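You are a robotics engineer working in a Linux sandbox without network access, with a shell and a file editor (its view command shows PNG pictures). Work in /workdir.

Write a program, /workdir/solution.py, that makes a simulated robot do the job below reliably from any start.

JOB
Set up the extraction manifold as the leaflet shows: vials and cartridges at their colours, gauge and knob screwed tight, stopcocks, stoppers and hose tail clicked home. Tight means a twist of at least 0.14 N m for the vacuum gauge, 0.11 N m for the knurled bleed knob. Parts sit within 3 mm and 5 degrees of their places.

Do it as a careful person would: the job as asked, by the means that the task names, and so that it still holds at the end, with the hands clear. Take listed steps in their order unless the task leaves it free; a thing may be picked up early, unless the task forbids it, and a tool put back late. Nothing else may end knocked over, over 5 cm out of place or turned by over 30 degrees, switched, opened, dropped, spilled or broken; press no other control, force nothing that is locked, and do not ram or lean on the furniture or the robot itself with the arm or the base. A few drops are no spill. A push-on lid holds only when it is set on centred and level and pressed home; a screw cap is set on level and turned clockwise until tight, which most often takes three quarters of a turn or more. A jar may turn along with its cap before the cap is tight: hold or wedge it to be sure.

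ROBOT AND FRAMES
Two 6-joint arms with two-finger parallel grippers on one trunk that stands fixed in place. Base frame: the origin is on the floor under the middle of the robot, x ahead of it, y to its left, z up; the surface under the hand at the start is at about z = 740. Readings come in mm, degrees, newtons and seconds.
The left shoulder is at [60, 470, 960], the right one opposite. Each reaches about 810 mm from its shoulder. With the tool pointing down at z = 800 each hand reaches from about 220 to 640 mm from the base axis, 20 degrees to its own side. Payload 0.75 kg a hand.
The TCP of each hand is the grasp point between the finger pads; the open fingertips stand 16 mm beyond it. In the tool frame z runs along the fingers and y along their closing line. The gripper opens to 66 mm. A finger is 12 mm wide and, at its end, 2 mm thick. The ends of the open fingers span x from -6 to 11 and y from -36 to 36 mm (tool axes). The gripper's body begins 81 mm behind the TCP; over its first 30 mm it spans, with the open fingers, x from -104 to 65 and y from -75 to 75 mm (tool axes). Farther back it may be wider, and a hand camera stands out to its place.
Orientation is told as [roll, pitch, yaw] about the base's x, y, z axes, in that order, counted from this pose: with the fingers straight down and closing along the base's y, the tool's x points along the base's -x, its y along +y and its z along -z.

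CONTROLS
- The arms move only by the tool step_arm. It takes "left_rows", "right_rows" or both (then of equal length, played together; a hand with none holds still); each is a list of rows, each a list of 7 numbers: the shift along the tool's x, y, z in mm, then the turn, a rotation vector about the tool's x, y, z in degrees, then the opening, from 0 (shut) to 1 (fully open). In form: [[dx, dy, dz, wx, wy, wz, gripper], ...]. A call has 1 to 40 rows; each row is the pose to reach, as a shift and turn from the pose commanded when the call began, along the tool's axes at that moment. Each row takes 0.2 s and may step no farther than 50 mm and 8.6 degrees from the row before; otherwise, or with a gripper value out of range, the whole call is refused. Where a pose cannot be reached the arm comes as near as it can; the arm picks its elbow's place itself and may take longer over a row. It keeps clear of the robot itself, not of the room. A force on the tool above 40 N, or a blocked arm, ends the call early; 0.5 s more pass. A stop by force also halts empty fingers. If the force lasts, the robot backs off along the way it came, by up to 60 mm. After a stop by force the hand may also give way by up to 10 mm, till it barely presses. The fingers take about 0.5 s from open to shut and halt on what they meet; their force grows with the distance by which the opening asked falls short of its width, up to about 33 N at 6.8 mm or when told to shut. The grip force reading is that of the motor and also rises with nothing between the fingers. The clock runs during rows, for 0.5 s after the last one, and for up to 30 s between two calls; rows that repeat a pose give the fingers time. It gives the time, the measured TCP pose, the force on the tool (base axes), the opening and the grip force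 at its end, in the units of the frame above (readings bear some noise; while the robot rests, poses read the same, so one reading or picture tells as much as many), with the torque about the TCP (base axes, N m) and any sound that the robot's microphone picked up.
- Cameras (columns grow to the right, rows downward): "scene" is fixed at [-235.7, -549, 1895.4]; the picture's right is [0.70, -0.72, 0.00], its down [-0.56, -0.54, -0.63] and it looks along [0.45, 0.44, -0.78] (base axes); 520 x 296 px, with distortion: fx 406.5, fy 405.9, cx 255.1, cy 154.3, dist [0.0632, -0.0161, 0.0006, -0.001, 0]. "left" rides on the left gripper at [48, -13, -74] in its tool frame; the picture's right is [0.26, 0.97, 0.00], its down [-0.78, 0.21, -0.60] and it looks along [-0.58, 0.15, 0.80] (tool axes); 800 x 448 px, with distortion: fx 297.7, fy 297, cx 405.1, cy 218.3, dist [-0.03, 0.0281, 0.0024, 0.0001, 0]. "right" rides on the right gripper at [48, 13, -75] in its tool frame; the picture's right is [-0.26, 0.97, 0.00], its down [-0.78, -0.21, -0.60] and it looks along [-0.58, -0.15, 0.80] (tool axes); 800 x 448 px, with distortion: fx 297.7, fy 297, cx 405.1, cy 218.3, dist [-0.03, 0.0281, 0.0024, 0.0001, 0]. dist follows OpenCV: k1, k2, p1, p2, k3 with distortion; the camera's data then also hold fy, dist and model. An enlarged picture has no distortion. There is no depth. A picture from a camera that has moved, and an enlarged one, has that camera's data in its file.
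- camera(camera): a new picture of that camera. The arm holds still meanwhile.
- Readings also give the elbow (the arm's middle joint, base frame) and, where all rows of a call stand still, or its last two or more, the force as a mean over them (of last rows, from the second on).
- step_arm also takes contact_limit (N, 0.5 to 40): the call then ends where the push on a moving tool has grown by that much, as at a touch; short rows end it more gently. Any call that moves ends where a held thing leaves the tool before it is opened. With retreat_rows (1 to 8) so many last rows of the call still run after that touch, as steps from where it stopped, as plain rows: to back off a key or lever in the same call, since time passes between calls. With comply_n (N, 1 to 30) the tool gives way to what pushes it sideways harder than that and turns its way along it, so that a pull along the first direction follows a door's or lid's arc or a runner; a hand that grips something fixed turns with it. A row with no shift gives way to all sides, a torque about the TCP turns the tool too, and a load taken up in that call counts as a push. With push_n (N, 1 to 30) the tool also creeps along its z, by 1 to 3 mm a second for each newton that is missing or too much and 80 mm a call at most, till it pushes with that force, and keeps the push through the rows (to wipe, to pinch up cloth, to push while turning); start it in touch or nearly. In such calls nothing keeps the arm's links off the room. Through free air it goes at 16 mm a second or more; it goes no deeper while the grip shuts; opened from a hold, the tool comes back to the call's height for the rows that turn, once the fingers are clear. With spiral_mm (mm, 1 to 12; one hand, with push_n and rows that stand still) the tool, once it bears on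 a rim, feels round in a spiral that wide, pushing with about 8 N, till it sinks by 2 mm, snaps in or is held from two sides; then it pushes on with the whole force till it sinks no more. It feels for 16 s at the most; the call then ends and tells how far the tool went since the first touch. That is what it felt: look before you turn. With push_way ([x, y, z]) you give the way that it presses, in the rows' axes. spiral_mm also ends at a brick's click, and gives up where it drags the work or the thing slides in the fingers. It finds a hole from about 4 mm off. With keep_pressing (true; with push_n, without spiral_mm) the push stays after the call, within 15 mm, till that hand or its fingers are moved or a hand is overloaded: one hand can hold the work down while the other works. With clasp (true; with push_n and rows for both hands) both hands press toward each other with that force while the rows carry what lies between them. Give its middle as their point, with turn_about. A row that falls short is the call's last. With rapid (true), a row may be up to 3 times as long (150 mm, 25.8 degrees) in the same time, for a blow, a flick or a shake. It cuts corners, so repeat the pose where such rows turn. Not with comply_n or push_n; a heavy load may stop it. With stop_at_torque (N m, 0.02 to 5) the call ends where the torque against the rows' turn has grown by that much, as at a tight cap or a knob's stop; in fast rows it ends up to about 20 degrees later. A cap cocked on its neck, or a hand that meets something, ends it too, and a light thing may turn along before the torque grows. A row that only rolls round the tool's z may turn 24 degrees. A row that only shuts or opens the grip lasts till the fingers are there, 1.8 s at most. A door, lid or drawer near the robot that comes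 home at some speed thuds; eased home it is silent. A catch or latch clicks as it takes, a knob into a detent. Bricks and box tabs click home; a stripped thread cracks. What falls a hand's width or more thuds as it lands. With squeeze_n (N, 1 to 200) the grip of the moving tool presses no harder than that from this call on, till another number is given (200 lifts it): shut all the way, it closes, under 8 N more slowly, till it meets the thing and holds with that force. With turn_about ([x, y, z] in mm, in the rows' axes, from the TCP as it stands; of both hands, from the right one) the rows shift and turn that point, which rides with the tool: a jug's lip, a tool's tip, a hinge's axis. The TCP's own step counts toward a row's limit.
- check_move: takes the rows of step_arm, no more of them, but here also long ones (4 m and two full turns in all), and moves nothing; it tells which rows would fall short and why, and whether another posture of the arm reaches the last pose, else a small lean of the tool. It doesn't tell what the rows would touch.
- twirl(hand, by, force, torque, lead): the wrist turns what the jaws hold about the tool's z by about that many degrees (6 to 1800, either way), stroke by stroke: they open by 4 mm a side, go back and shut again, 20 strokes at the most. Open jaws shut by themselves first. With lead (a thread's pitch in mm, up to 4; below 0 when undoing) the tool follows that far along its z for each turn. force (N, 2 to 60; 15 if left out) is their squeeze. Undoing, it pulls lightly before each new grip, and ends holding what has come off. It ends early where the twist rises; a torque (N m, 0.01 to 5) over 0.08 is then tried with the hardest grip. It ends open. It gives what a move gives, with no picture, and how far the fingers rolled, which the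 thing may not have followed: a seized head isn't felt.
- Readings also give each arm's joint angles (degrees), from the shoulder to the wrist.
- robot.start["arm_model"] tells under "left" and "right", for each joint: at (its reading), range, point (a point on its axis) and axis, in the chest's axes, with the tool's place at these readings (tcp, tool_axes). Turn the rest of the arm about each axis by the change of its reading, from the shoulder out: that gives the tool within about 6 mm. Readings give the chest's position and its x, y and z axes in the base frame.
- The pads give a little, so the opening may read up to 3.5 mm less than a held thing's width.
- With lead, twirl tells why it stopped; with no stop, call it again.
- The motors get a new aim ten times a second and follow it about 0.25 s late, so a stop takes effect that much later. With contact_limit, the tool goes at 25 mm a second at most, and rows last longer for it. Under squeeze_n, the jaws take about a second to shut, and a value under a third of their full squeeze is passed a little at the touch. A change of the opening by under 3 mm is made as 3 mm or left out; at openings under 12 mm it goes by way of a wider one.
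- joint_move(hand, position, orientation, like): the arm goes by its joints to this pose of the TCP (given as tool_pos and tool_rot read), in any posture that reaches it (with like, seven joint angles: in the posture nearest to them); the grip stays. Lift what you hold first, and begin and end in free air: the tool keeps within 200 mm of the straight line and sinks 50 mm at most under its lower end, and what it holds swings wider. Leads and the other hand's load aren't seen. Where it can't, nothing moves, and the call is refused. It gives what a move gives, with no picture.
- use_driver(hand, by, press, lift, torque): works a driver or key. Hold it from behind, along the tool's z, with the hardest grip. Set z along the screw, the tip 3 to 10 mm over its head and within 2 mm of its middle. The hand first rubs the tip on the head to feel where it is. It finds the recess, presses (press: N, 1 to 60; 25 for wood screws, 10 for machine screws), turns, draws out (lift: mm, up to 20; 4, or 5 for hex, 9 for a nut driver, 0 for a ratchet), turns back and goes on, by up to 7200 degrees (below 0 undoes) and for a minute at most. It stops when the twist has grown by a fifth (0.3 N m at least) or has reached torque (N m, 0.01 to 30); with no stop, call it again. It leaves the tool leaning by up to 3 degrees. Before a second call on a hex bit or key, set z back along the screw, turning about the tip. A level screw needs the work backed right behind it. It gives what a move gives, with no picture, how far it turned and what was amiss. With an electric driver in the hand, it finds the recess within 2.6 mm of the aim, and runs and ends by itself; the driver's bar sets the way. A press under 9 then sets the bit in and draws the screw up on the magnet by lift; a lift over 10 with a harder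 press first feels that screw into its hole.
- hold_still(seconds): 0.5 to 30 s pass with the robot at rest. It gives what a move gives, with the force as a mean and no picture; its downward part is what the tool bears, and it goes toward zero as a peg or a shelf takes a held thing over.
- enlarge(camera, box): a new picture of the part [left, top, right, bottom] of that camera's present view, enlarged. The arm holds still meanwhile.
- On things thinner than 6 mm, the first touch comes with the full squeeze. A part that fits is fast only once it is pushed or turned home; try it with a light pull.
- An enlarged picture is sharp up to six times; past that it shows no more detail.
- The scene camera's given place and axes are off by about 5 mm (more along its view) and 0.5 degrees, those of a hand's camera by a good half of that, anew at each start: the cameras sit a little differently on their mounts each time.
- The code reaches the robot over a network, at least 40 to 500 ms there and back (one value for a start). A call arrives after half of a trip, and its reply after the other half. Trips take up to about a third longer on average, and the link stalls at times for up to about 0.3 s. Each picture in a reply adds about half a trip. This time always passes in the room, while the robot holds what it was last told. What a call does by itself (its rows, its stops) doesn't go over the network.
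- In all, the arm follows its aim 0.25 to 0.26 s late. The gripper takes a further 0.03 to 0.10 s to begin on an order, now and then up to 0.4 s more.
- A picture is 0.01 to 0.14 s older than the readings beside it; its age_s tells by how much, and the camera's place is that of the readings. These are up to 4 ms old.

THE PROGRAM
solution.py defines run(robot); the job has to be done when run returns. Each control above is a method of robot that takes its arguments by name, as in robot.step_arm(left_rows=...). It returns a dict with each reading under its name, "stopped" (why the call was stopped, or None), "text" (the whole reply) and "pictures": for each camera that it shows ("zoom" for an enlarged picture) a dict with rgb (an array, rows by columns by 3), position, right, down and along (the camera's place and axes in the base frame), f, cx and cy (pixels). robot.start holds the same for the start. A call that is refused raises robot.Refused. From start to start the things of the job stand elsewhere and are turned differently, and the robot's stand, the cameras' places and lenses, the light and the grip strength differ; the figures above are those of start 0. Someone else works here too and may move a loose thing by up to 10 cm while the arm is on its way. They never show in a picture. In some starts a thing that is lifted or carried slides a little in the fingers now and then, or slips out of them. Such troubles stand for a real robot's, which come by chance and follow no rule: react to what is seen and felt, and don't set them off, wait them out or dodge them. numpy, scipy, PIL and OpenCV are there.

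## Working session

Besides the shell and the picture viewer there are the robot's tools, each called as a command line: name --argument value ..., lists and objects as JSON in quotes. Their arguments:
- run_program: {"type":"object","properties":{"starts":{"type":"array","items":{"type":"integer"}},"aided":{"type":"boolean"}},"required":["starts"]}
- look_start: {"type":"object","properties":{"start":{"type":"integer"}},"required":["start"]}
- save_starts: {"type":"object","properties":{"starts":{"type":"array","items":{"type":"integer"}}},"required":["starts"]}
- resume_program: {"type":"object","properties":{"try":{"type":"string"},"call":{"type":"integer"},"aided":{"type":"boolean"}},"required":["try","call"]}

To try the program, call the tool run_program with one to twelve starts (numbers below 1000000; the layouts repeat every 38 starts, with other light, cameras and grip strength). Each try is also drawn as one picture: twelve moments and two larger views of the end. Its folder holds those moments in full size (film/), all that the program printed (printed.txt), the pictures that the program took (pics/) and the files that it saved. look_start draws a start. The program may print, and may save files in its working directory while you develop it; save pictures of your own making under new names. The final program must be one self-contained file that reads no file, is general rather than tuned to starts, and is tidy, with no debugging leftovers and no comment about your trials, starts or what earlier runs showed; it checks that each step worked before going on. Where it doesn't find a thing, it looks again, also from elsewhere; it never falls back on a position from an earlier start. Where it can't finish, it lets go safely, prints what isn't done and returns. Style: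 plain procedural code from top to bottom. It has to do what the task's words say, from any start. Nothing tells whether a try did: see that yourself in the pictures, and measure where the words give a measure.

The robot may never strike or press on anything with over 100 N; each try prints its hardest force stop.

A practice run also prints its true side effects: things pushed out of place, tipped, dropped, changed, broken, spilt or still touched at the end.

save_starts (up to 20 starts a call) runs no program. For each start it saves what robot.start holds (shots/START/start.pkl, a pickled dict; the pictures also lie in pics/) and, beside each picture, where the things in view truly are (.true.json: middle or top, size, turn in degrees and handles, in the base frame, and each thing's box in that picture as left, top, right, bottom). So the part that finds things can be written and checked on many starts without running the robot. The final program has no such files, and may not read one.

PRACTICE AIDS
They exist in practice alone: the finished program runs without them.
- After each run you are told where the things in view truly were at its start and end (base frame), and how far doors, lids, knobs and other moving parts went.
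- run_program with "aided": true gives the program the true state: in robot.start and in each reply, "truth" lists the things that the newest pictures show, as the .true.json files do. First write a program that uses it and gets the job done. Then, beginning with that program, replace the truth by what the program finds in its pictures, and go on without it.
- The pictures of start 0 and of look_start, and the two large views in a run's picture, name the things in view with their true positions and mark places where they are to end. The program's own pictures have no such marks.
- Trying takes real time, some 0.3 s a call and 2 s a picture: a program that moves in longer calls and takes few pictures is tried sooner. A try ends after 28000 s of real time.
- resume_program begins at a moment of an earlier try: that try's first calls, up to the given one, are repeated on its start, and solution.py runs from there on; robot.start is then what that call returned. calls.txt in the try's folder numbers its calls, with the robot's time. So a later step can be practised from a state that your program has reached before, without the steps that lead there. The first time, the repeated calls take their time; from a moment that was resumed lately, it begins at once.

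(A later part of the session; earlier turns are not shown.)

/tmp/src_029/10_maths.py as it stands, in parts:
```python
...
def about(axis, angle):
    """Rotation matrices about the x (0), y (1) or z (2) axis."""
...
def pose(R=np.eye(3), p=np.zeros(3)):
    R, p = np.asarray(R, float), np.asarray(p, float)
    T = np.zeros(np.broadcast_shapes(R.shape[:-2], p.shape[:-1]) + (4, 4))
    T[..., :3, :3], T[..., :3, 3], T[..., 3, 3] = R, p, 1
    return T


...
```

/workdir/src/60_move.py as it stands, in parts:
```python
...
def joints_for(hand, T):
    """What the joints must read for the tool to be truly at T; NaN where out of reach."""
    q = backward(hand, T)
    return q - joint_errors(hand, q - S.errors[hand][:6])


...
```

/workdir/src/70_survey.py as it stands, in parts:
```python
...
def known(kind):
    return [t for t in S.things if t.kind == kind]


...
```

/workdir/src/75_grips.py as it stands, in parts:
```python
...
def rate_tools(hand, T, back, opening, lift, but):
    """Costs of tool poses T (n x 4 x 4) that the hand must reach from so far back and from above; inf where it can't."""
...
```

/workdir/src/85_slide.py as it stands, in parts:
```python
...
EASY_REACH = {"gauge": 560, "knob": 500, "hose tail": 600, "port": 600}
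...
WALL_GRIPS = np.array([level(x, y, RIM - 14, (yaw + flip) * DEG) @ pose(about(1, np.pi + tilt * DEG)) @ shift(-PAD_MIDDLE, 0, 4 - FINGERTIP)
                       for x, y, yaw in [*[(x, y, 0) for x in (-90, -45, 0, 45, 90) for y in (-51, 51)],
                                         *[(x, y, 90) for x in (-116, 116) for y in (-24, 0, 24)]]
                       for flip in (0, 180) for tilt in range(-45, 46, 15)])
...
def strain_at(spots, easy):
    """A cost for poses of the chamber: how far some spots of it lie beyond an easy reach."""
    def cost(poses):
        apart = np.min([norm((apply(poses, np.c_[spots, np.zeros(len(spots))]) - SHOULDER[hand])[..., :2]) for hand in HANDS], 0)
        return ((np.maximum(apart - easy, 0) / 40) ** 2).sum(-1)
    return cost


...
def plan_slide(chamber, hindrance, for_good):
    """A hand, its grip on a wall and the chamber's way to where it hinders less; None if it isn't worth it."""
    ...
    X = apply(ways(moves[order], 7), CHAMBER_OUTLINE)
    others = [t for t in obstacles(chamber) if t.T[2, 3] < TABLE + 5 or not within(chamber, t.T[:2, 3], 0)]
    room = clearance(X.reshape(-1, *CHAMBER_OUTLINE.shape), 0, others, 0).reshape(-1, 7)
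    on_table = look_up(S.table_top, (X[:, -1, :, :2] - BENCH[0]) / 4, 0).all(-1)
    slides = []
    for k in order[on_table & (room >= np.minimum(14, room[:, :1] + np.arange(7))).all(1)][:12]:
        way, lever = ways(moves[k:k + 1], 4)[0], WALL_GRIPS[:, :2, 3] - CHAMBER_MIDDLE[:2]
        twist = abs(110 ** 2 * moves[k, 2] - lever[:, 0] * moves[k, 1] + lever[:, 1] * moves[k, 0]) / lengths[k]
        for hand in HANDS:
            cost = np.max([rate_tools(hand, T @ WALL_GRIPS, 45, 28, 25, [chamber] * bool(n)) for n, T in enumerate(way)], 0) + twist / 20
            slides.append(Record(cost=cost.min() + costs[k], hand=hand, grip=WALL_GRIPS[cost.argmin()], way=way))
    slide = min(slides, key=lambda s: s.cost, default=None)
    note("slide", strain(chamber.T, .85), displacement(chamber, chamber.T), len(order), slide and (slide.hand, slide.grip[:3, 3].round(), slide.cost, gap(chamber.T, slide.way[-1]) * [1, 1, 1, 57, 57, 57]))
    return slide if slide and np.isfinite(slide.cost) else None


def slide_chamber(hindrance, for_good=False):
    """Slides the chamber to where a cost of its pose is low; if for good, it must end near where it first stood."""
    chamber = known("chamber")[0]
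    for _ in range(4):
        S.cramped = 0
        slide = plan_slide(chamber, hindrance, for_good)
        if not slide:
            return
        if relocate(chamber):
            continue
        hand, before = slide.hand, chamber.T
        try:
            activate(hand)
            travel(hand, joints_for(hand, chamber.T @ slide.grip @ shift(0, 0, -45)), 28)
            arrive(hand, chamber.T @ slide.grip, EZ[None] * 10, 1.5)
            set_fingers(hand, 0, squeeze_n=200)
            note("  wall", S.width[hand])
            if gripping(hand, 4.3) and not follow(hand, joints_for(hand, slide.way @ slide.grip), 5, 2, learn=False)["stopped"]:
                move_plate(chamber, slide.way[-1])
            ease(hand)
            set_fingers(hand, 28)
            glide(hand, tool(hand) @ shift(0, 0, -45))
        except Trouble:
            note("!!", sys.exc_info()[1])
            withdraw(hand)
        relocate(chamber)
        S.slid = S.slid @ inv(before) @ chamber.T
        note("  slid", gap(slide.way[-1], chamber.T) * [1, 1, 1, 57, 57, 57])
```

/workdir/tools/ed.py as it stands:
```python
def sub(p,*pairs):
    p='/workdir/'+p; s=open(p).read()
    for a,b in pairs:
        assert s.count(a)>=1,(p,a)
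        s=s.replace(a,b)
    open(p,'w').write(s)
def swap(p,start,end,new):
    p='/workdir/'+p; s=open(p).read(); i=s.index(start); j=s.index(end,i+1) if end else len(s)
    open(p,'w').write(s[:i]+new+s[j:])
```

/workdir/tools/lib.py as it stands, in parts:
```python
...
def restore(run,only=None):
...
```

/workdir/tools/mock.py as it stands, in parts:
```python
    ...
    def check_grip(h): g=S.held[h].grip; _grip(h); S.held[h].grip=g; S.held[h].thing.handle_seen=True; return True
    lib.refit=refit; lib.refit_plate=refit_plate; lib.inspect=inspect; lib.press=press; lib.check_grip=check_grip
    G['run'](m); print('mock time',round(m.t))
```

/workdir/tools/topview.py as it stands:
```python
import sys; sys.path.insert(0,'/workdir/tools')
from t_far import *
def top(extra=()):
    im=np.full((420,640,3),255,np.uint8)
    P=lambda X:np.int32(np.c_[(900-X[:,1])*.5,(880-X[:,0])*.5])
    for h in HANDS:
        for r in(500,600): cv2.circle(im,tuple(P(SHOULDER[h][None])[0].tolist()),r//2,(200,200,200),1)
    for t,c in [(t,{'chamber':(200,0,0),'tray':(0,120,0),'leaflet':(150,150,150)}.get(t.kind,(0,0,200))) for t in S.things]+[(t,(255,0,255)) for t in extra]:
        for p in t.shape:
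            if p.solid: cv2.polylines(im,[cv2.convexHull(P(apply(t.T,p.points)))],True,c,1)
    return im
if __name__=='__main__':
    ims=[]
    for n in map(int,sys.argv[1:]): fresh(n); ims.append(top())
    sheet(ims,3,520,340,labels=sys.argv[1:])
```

View /workdir/v/m.png

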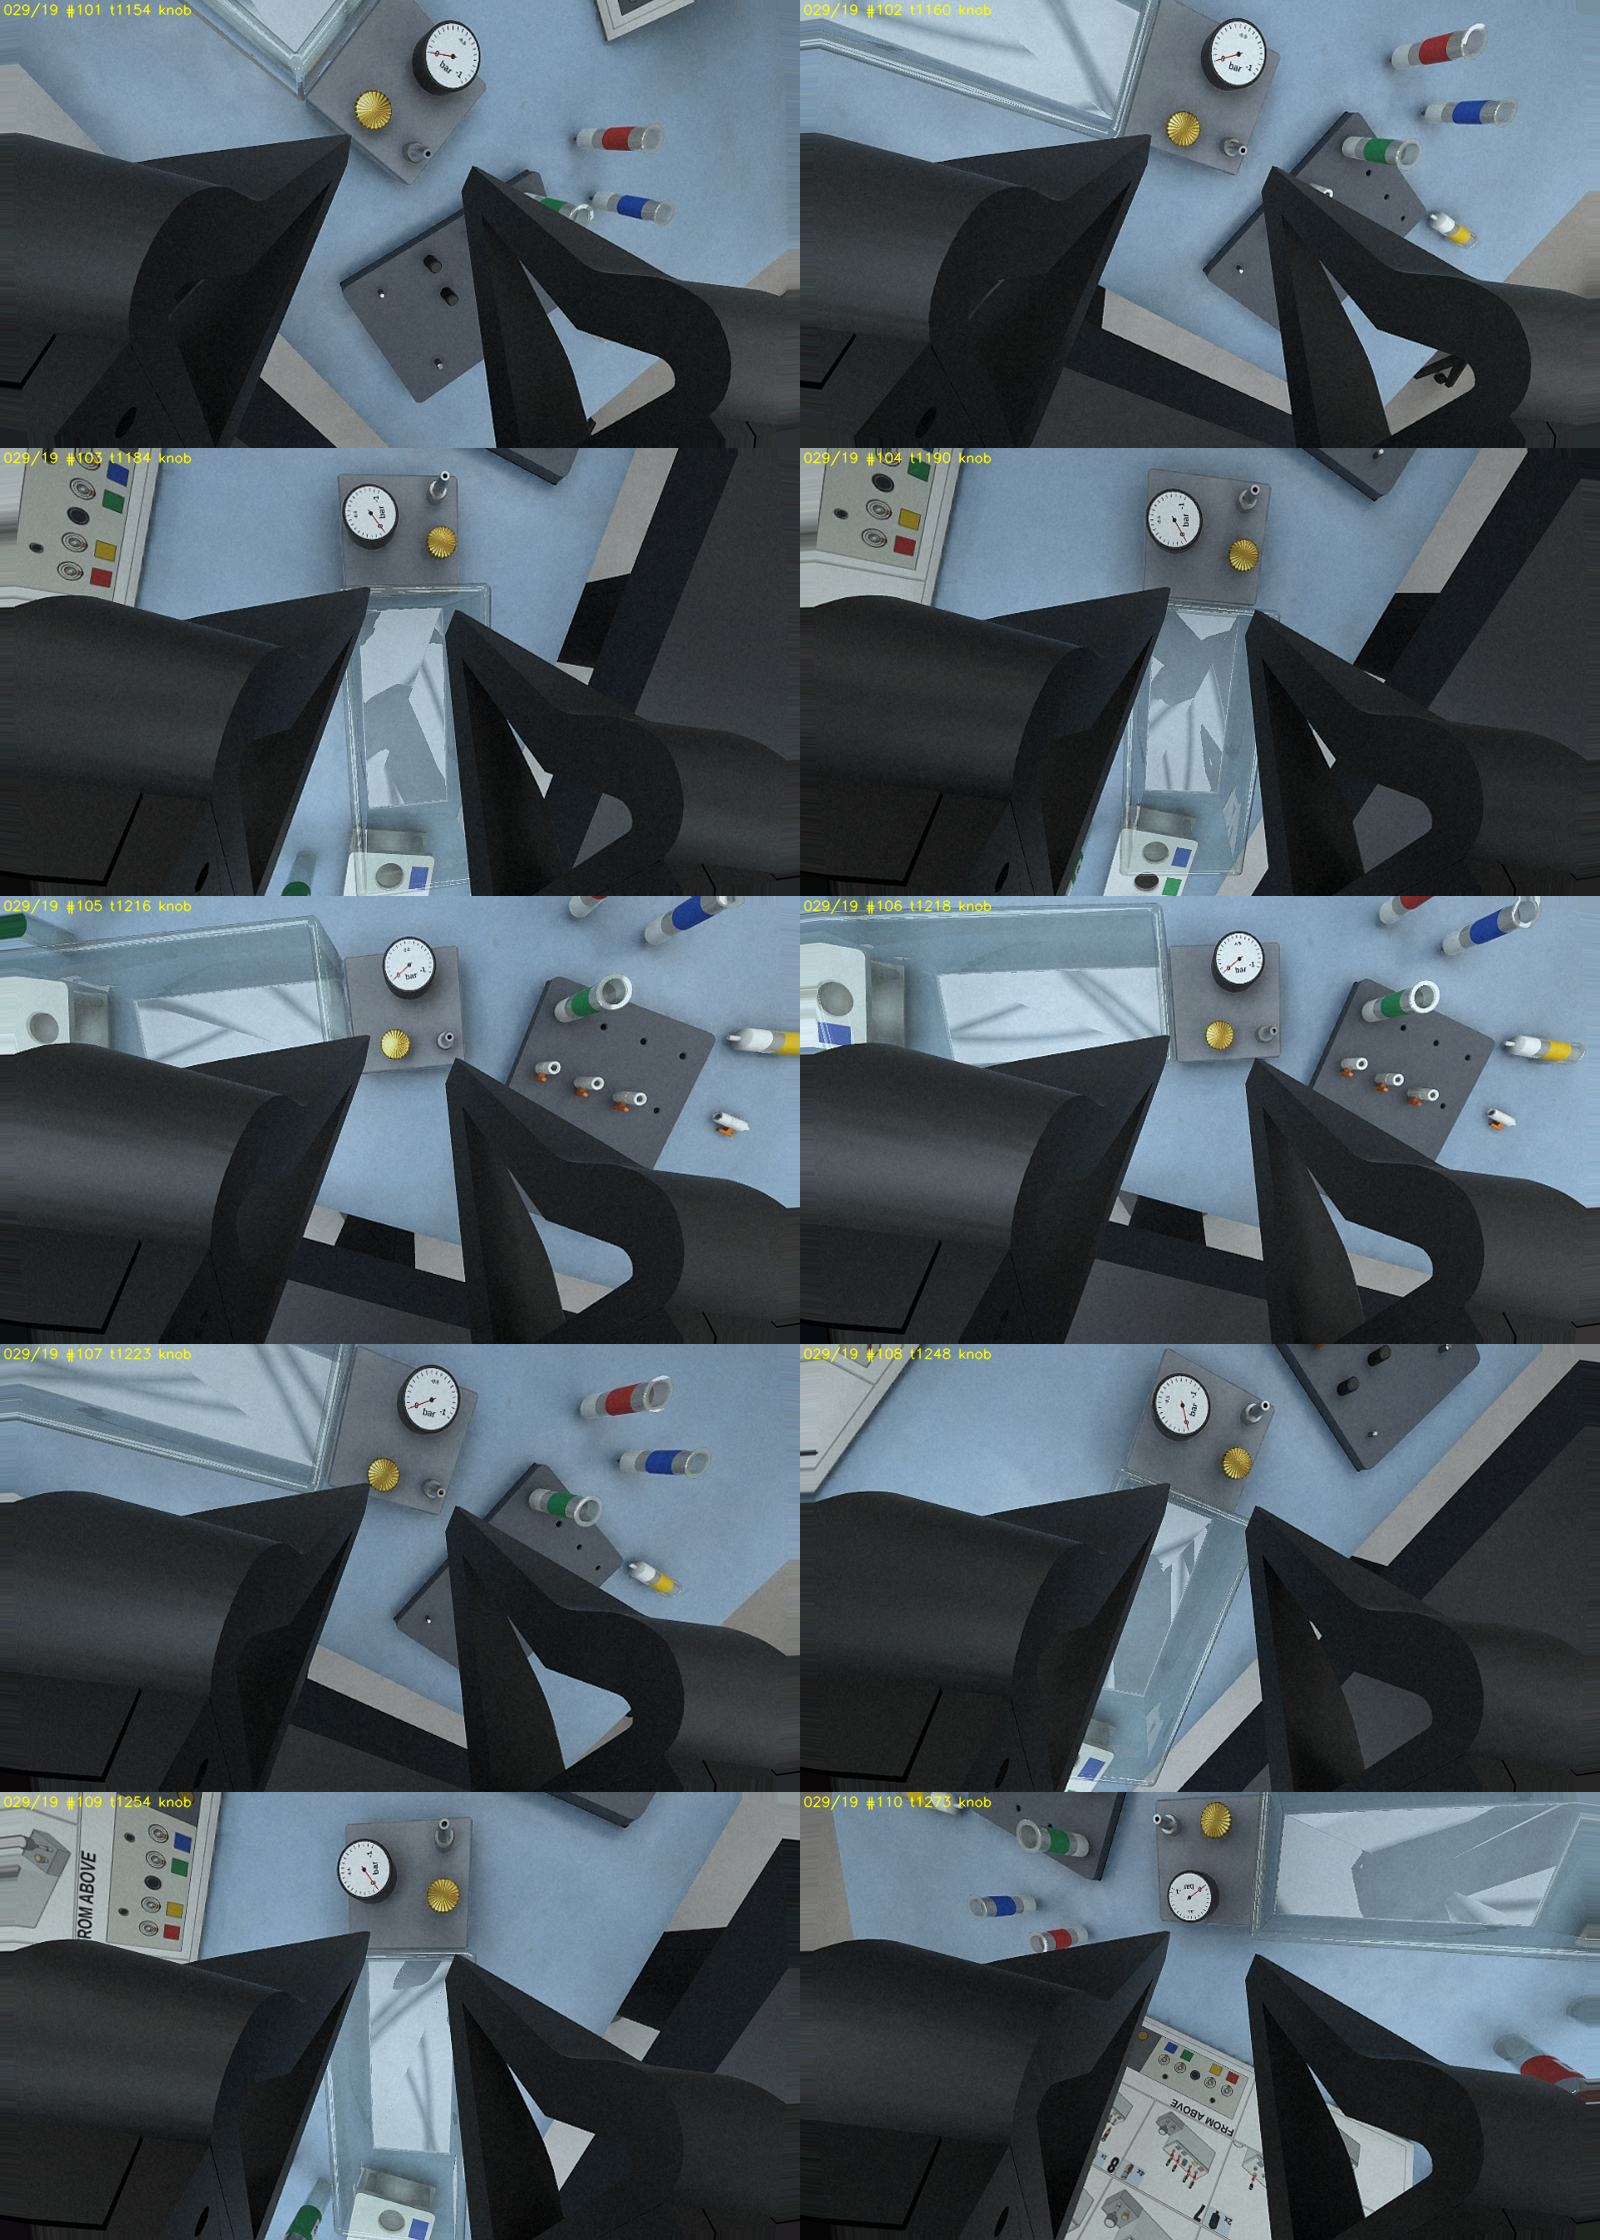

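```bash
cd /workdir; python - <<'E'
import sys; sys.path.insert(0,'tools')
from ed import *
sub('src/85_slide.py',
("""        for hand in HANDS:
            cost = np.max([rate_tools(hand, T @ WALL_GRIPS, 45, 28, 25, [chamber] * bool(n)) for n, T in enumerate(way)], 0) + twist / 20
""","""        trailing = (51 * abs(moves[k, 1]) - lever[:, 1] * moves[k, 1]) / lengths[k]  # pushed from behind, it tips and jams
        for hand in HANDS:
            cost = np.max([rate_tools(hand, T @ WALL_GRIPS, 45, 28, 25, [chamber] * bool(n)) for n, T in enumerate(way)], 0)
            cost += twist / 20 + trailing / 12
"""),
("5, 2, learn=False)","5, 2, learn=False, push=-4)"),
("    for _ in range(4):\n        S.cramped = 0","    for _ in range(8 if for_good else 4):\n        S.cramped = 0"))
E
cat tools/t_slide.py | head -20; python - <<'E'
import sys; sys.path.insert(0,'/workdir/tools')
from lib import *
G={}
for n in (19,30,40,2,4,6,9,10,11,13,15,16):
    restore(f'W_start{n}'); S.grips=G; S.load=dict.fromkeys(HANDS,0.); S.cramped=0; S.slid=np.eye(4); ch=known('chamber')[0]
    for h in HANDS: S.q[h]=joints_for(h,pose(about(2,SIDE[h]*.5)@TOOL_DOWN,PARKING[h]))
    ECHO[0]=True; import lib; lib.note=lambda *a:None
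    for hin,fg in((strain_at(list(STUDS.values()),[EASY_REACH[k] for k in STUDS]),False),(strain_at(list(PORTS.values()),600),True)):
        s=plan_slide(ch,hin,fg)
        if s:
            print(n,fg,s.hand,s.grip[:3,3].round(),round(s.cost,1),(gap(ch.T,s.way[-1])*[1,1,1,57,57,57])[[0,1,5]].round()); S.slid=S.slid@inv(ch.T)@s.way[-1]; ch.T=s.way[-1]
E
```

```text
import sys; sys.path.insert(0,'/workdir/tools')
from topview import *
import lib
ims=[]; labs=[]
for n in map(int,sys.argv[1:]):
    if os.path.exists(f'/workdir/runs/W_start{n}'):
        restore(f'W_start{n}'); S.grips=GR; S.load=dict.fromkeys(HANDS,0.)
        for h in HANDS: S.q[h]=joints_for(h,pose(about(2,SIDE[h]*.5)@TOOL_DOWN,PARKING[h]))
    else: fresh(n)
    ch=known('chamber')[0]; ch.origin=ch.T; S.slid=np.eye(4); ex=[]; t0=time.time(); S.cramped=False
    for spots,easy,good in ((list(STUDS.values()),[EASY_REACH[k] for k in STUDS],False),(list(PORTS.values())[::3],600,True)):
        for k in range(3):
            LINES.clear(); s=plan_slide(ch,np.c_[spots,np.zeros(len(spots))],easy,good); a=LINES[-1]
            if s or a[1]>1: print(n,good,'strain %.1f disp %.2f'%a[1:3],*a[3:])
            if not s: break
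            S.slid=S.slid@inv(ch.T)@s.way[-1]; move_plate(ch,s.way[-1]); ex.append(Record(T=ch.T,shape=ch.shape[:1]+ch.shape[5:6]))
        if not good and ex:
            keep=S.things; print('   ',stud_costs()); S.things=keep
    if ex: ch.T=ch.origin; ims.append(top(ex)); labs.append(n)
    print(n,'t',round(time.time()-t0,1)) if time.time()-t0>5 else 0
19 False left [ 92. -51. 114.] 4.5 [-49. -25. -25.]
19 True left [ 92.  51. 114.] 2.6 [ 8. 45.  8.]
30 False left [ 92. -51. 114.] 4.0 [-38. -39. -20.]
30 True left [ 85.  51. 113.] 2.2 [15. 35.  2.]
40 False left [ 92. -51. 114.] 4.6 [ -6. -18. -13.]
2 False left [ 92. -51. 114.] 4.4 [-19. -11. -14.]
6 True left [ 88. -51. 114.] 4.3 [ 29. -12.   6.]
15 False left [ 92.  51. 114.] 4.5 [-12.  18.  11.]
```

```bash
cd /workdir; cat solution.py; python - <<'E'
import sys; sys.path.insert(0,'tools')
from ed import *
sub('tools/mock.py',("    lib.refit=refit;","""    _sink=lib.sink; pops=[2]
    def sink(h,*a):
        r=_sink(h,*a)
        if 'cartridge' in S.held[h].thing.kind and not S.held[h].place.mode and pops[0]==2: pops[0]=0; S.heard+='pop'
        return r
    lib.sink=sink
    lib.refit=refit;"""))
E
(python tools/mock.py 24 > /tmp/m24.txt 2>&1 &  python tools/mock.py 26 > /tmp/m26.txt 2>&1; wait); cat /tmp/m24.txt /tmp/m26.txt; grep -e '!!' -e awkward -e DONE -e ' plan ' -e Error -e slide /tmp/m_start24/notes.txt | cut -c1-130 | (head -14; echo ...; tail -22)
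```

```text
import sys; sys.path.insert(0,'/workdir/tools')
from live import *
@guarded
def run(robot):
    LIMIT[0]=4200
    if MOCK: warm(robot,"W")
    else: begin(robot); survey(); save_warm()
    undone=[]
    try: do_steps(undone)
    except Trouble as t: print("STOP",t,undone); note("!! STOP",t)
    clear_hands()
cpu 135 calls 973 MB 200
mock time 2001
cpu 122 calls 880 MB 201
mock time 1810
8 awkward stopcock [592.06  -1.26 746.79]
19 awkward stopcock [592.06  -1.26 746.79]
19 slide 59.18 0.00 1500 ('left', array([ 92., -51., 114.]), np.float64(3.8861802890750443), array([-27.21, -43.96,   0.  ,  -0.  
56 slide 1.06 1.35 0 None
56 plan stopcock left tilt -50 height 29.80 grip 2.01 take 7.75 total 18.66 direct inf ('plugged', array([ 384., -188.,  750.]))
95 slide 1.87 1.35 0 None
117 plan hose tail right tilt 70 height 7.25 grip 2.25 take 5.03 total 11.22 direct 11.22 False
158 DONE hose tail
158 plan gauge right tilt 10 height 23.40 grip 0.82 take 1.44 total 2.20 direct 2.20 False
336 DONE gauge
336 plan knob right tilt 10 height 20.00 grip 1.47 take 2.19 total 3.34 direct 3.34 False
686 DONE knob
686 slide 89.76 1.35 855 ('left', array([ 47.,  51., 114.]), np.float64(2.103820809756088), array([ 3.36, 36.08,  0.  , -0.  , -0.
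712 slide 89.76 1.35 825 ('left', array([ 89.,  51., 114.]), np.float64(2.1765590618412824), array([ 8.73, 33.59,  0.  ,  0.  ,  0
...
```

```bash
cd /workdir; grep -e '!!' -e awkward -e DONE -e ' plan ' -e Error -e slide -e tamp /tmp/m_start24/notes.txt | cut -c1-110 | tail -52 | (head -8; echo ...; cat) ; grep -e '!!' -e DONE -e ' plan ' -e tamp /tmp/m_start24/notes.txt | cut -c1-110 | tail -20; grep -e '!!' -e awkw -e STOP /tmp/m_start26/notes.txt | cut -c1-110
```

```text
336 DONE gauge
336 plan knob right tilt 10 height 20.00 grip 1.47 take 2.19 total 3.34 direct 3.34 False
686 DONE knob
686 slide 89.76 1.35 855 ('left', array([ 47.,  51., 114.]), np.float64(2.103820809756088), array([ 3.36, 36.0
712 slide 89.76 1.35 825 ('left', array([ 89.,  51., 114.]), np.float64(2.1765590618412824), array([ 8.73, 33.
733 slide 89.76 1.35 857 ('left', array([ 47.,  51., 114.]), np.float64(2.10537171161368), array([-5.51, 39.27
752 slide 89.76 1.35 849 ('left', array([ 85.,  51., 113.]), np.float64(2.345829942581813), array([19.25, 36.5
774 slide 89.76 1.35 844 ('left', array([ 85.,  51., 113.]), np.float64(2.199608195034614), array([ 4.21, 36.4
...
1421 plan stopcock left tilt 60 height 29.80 grip 3.97 take 5.93 total 9.49 direct 9.49 False
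1459 DONE stopcock
1475 plan stopcock right tilt -80 height 34.50 grip 2.65 take 3.75 total 43.40 direct inf ('lying', array([278
1529 plan stopcock left tilt -70 height 34.50 grip 2.93 take 5.62 total 15.42 direct inf (None, array([459., 2
1574 plan stopcock left tilt 0 height 34.50 grip 1.47 take 2.20 total 2.99 direct 2.99 False
1611 DONE stopcock
1611 plan blue cartridge right tilt -40 height 50.00 grip 0.85 take 3.52 total 5.22 direct 5.22 False
1659 !! the stopcock under the blue cartridge has come loose
1714 tamp left 0 0.46
1735 DONE stopcock
1735 plan blue cartridge right tilt 40 height 41.67 grip 0.82 take 1.36 total 2.59 direct 2.59 False
1783 DONE blue cartridge
1783 plan green cartridge right tilt 50 height 50.00 grip 0.98 take 2.33 total 5.71 direct 5.71 False
1823 DONE green cartridge
1823 plan yellow cartridge right tilt 10 height 33.33 grip 0.63 take 1.23 total 9.06 direct inf ('plugged', ar
1860 plan yellow cartridge left tilt 50 height 58.33 grip 2.09 take 4.46 total 6.22 direct 6.22 False
1904 DONE yellow cartridge
1904 plan red cartridge right tilt 0 height 33.33 grip 0.63 take 1.18 total 9.12 direct inf ('plugged', array(
1946 plan red cartridge left tilt 50 height 58.33 grip 2.09 take 4.46 total 6.40 direct 6.40 False
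1991 DONE red cartridge
8 awkward blue cartridge [643.51 -23.6  752.51]
21 awkward blue cartridge [643.51 -23.6  752.51]
1471 !! the stopcock under the red cartridge has come loose
```

```bash
cd /workdir; df -h /workdir | tail -1; du -sh runs; du -sh runs/029_start19/*|sort -h|tail -3
```

```text
/dev/vda        252G   12G   70G  15% /
7.8G	runs
13M	runs/029_start19/log.pkl
115M	runs/029_start19/pics
136M	runs/029_start19/views
```

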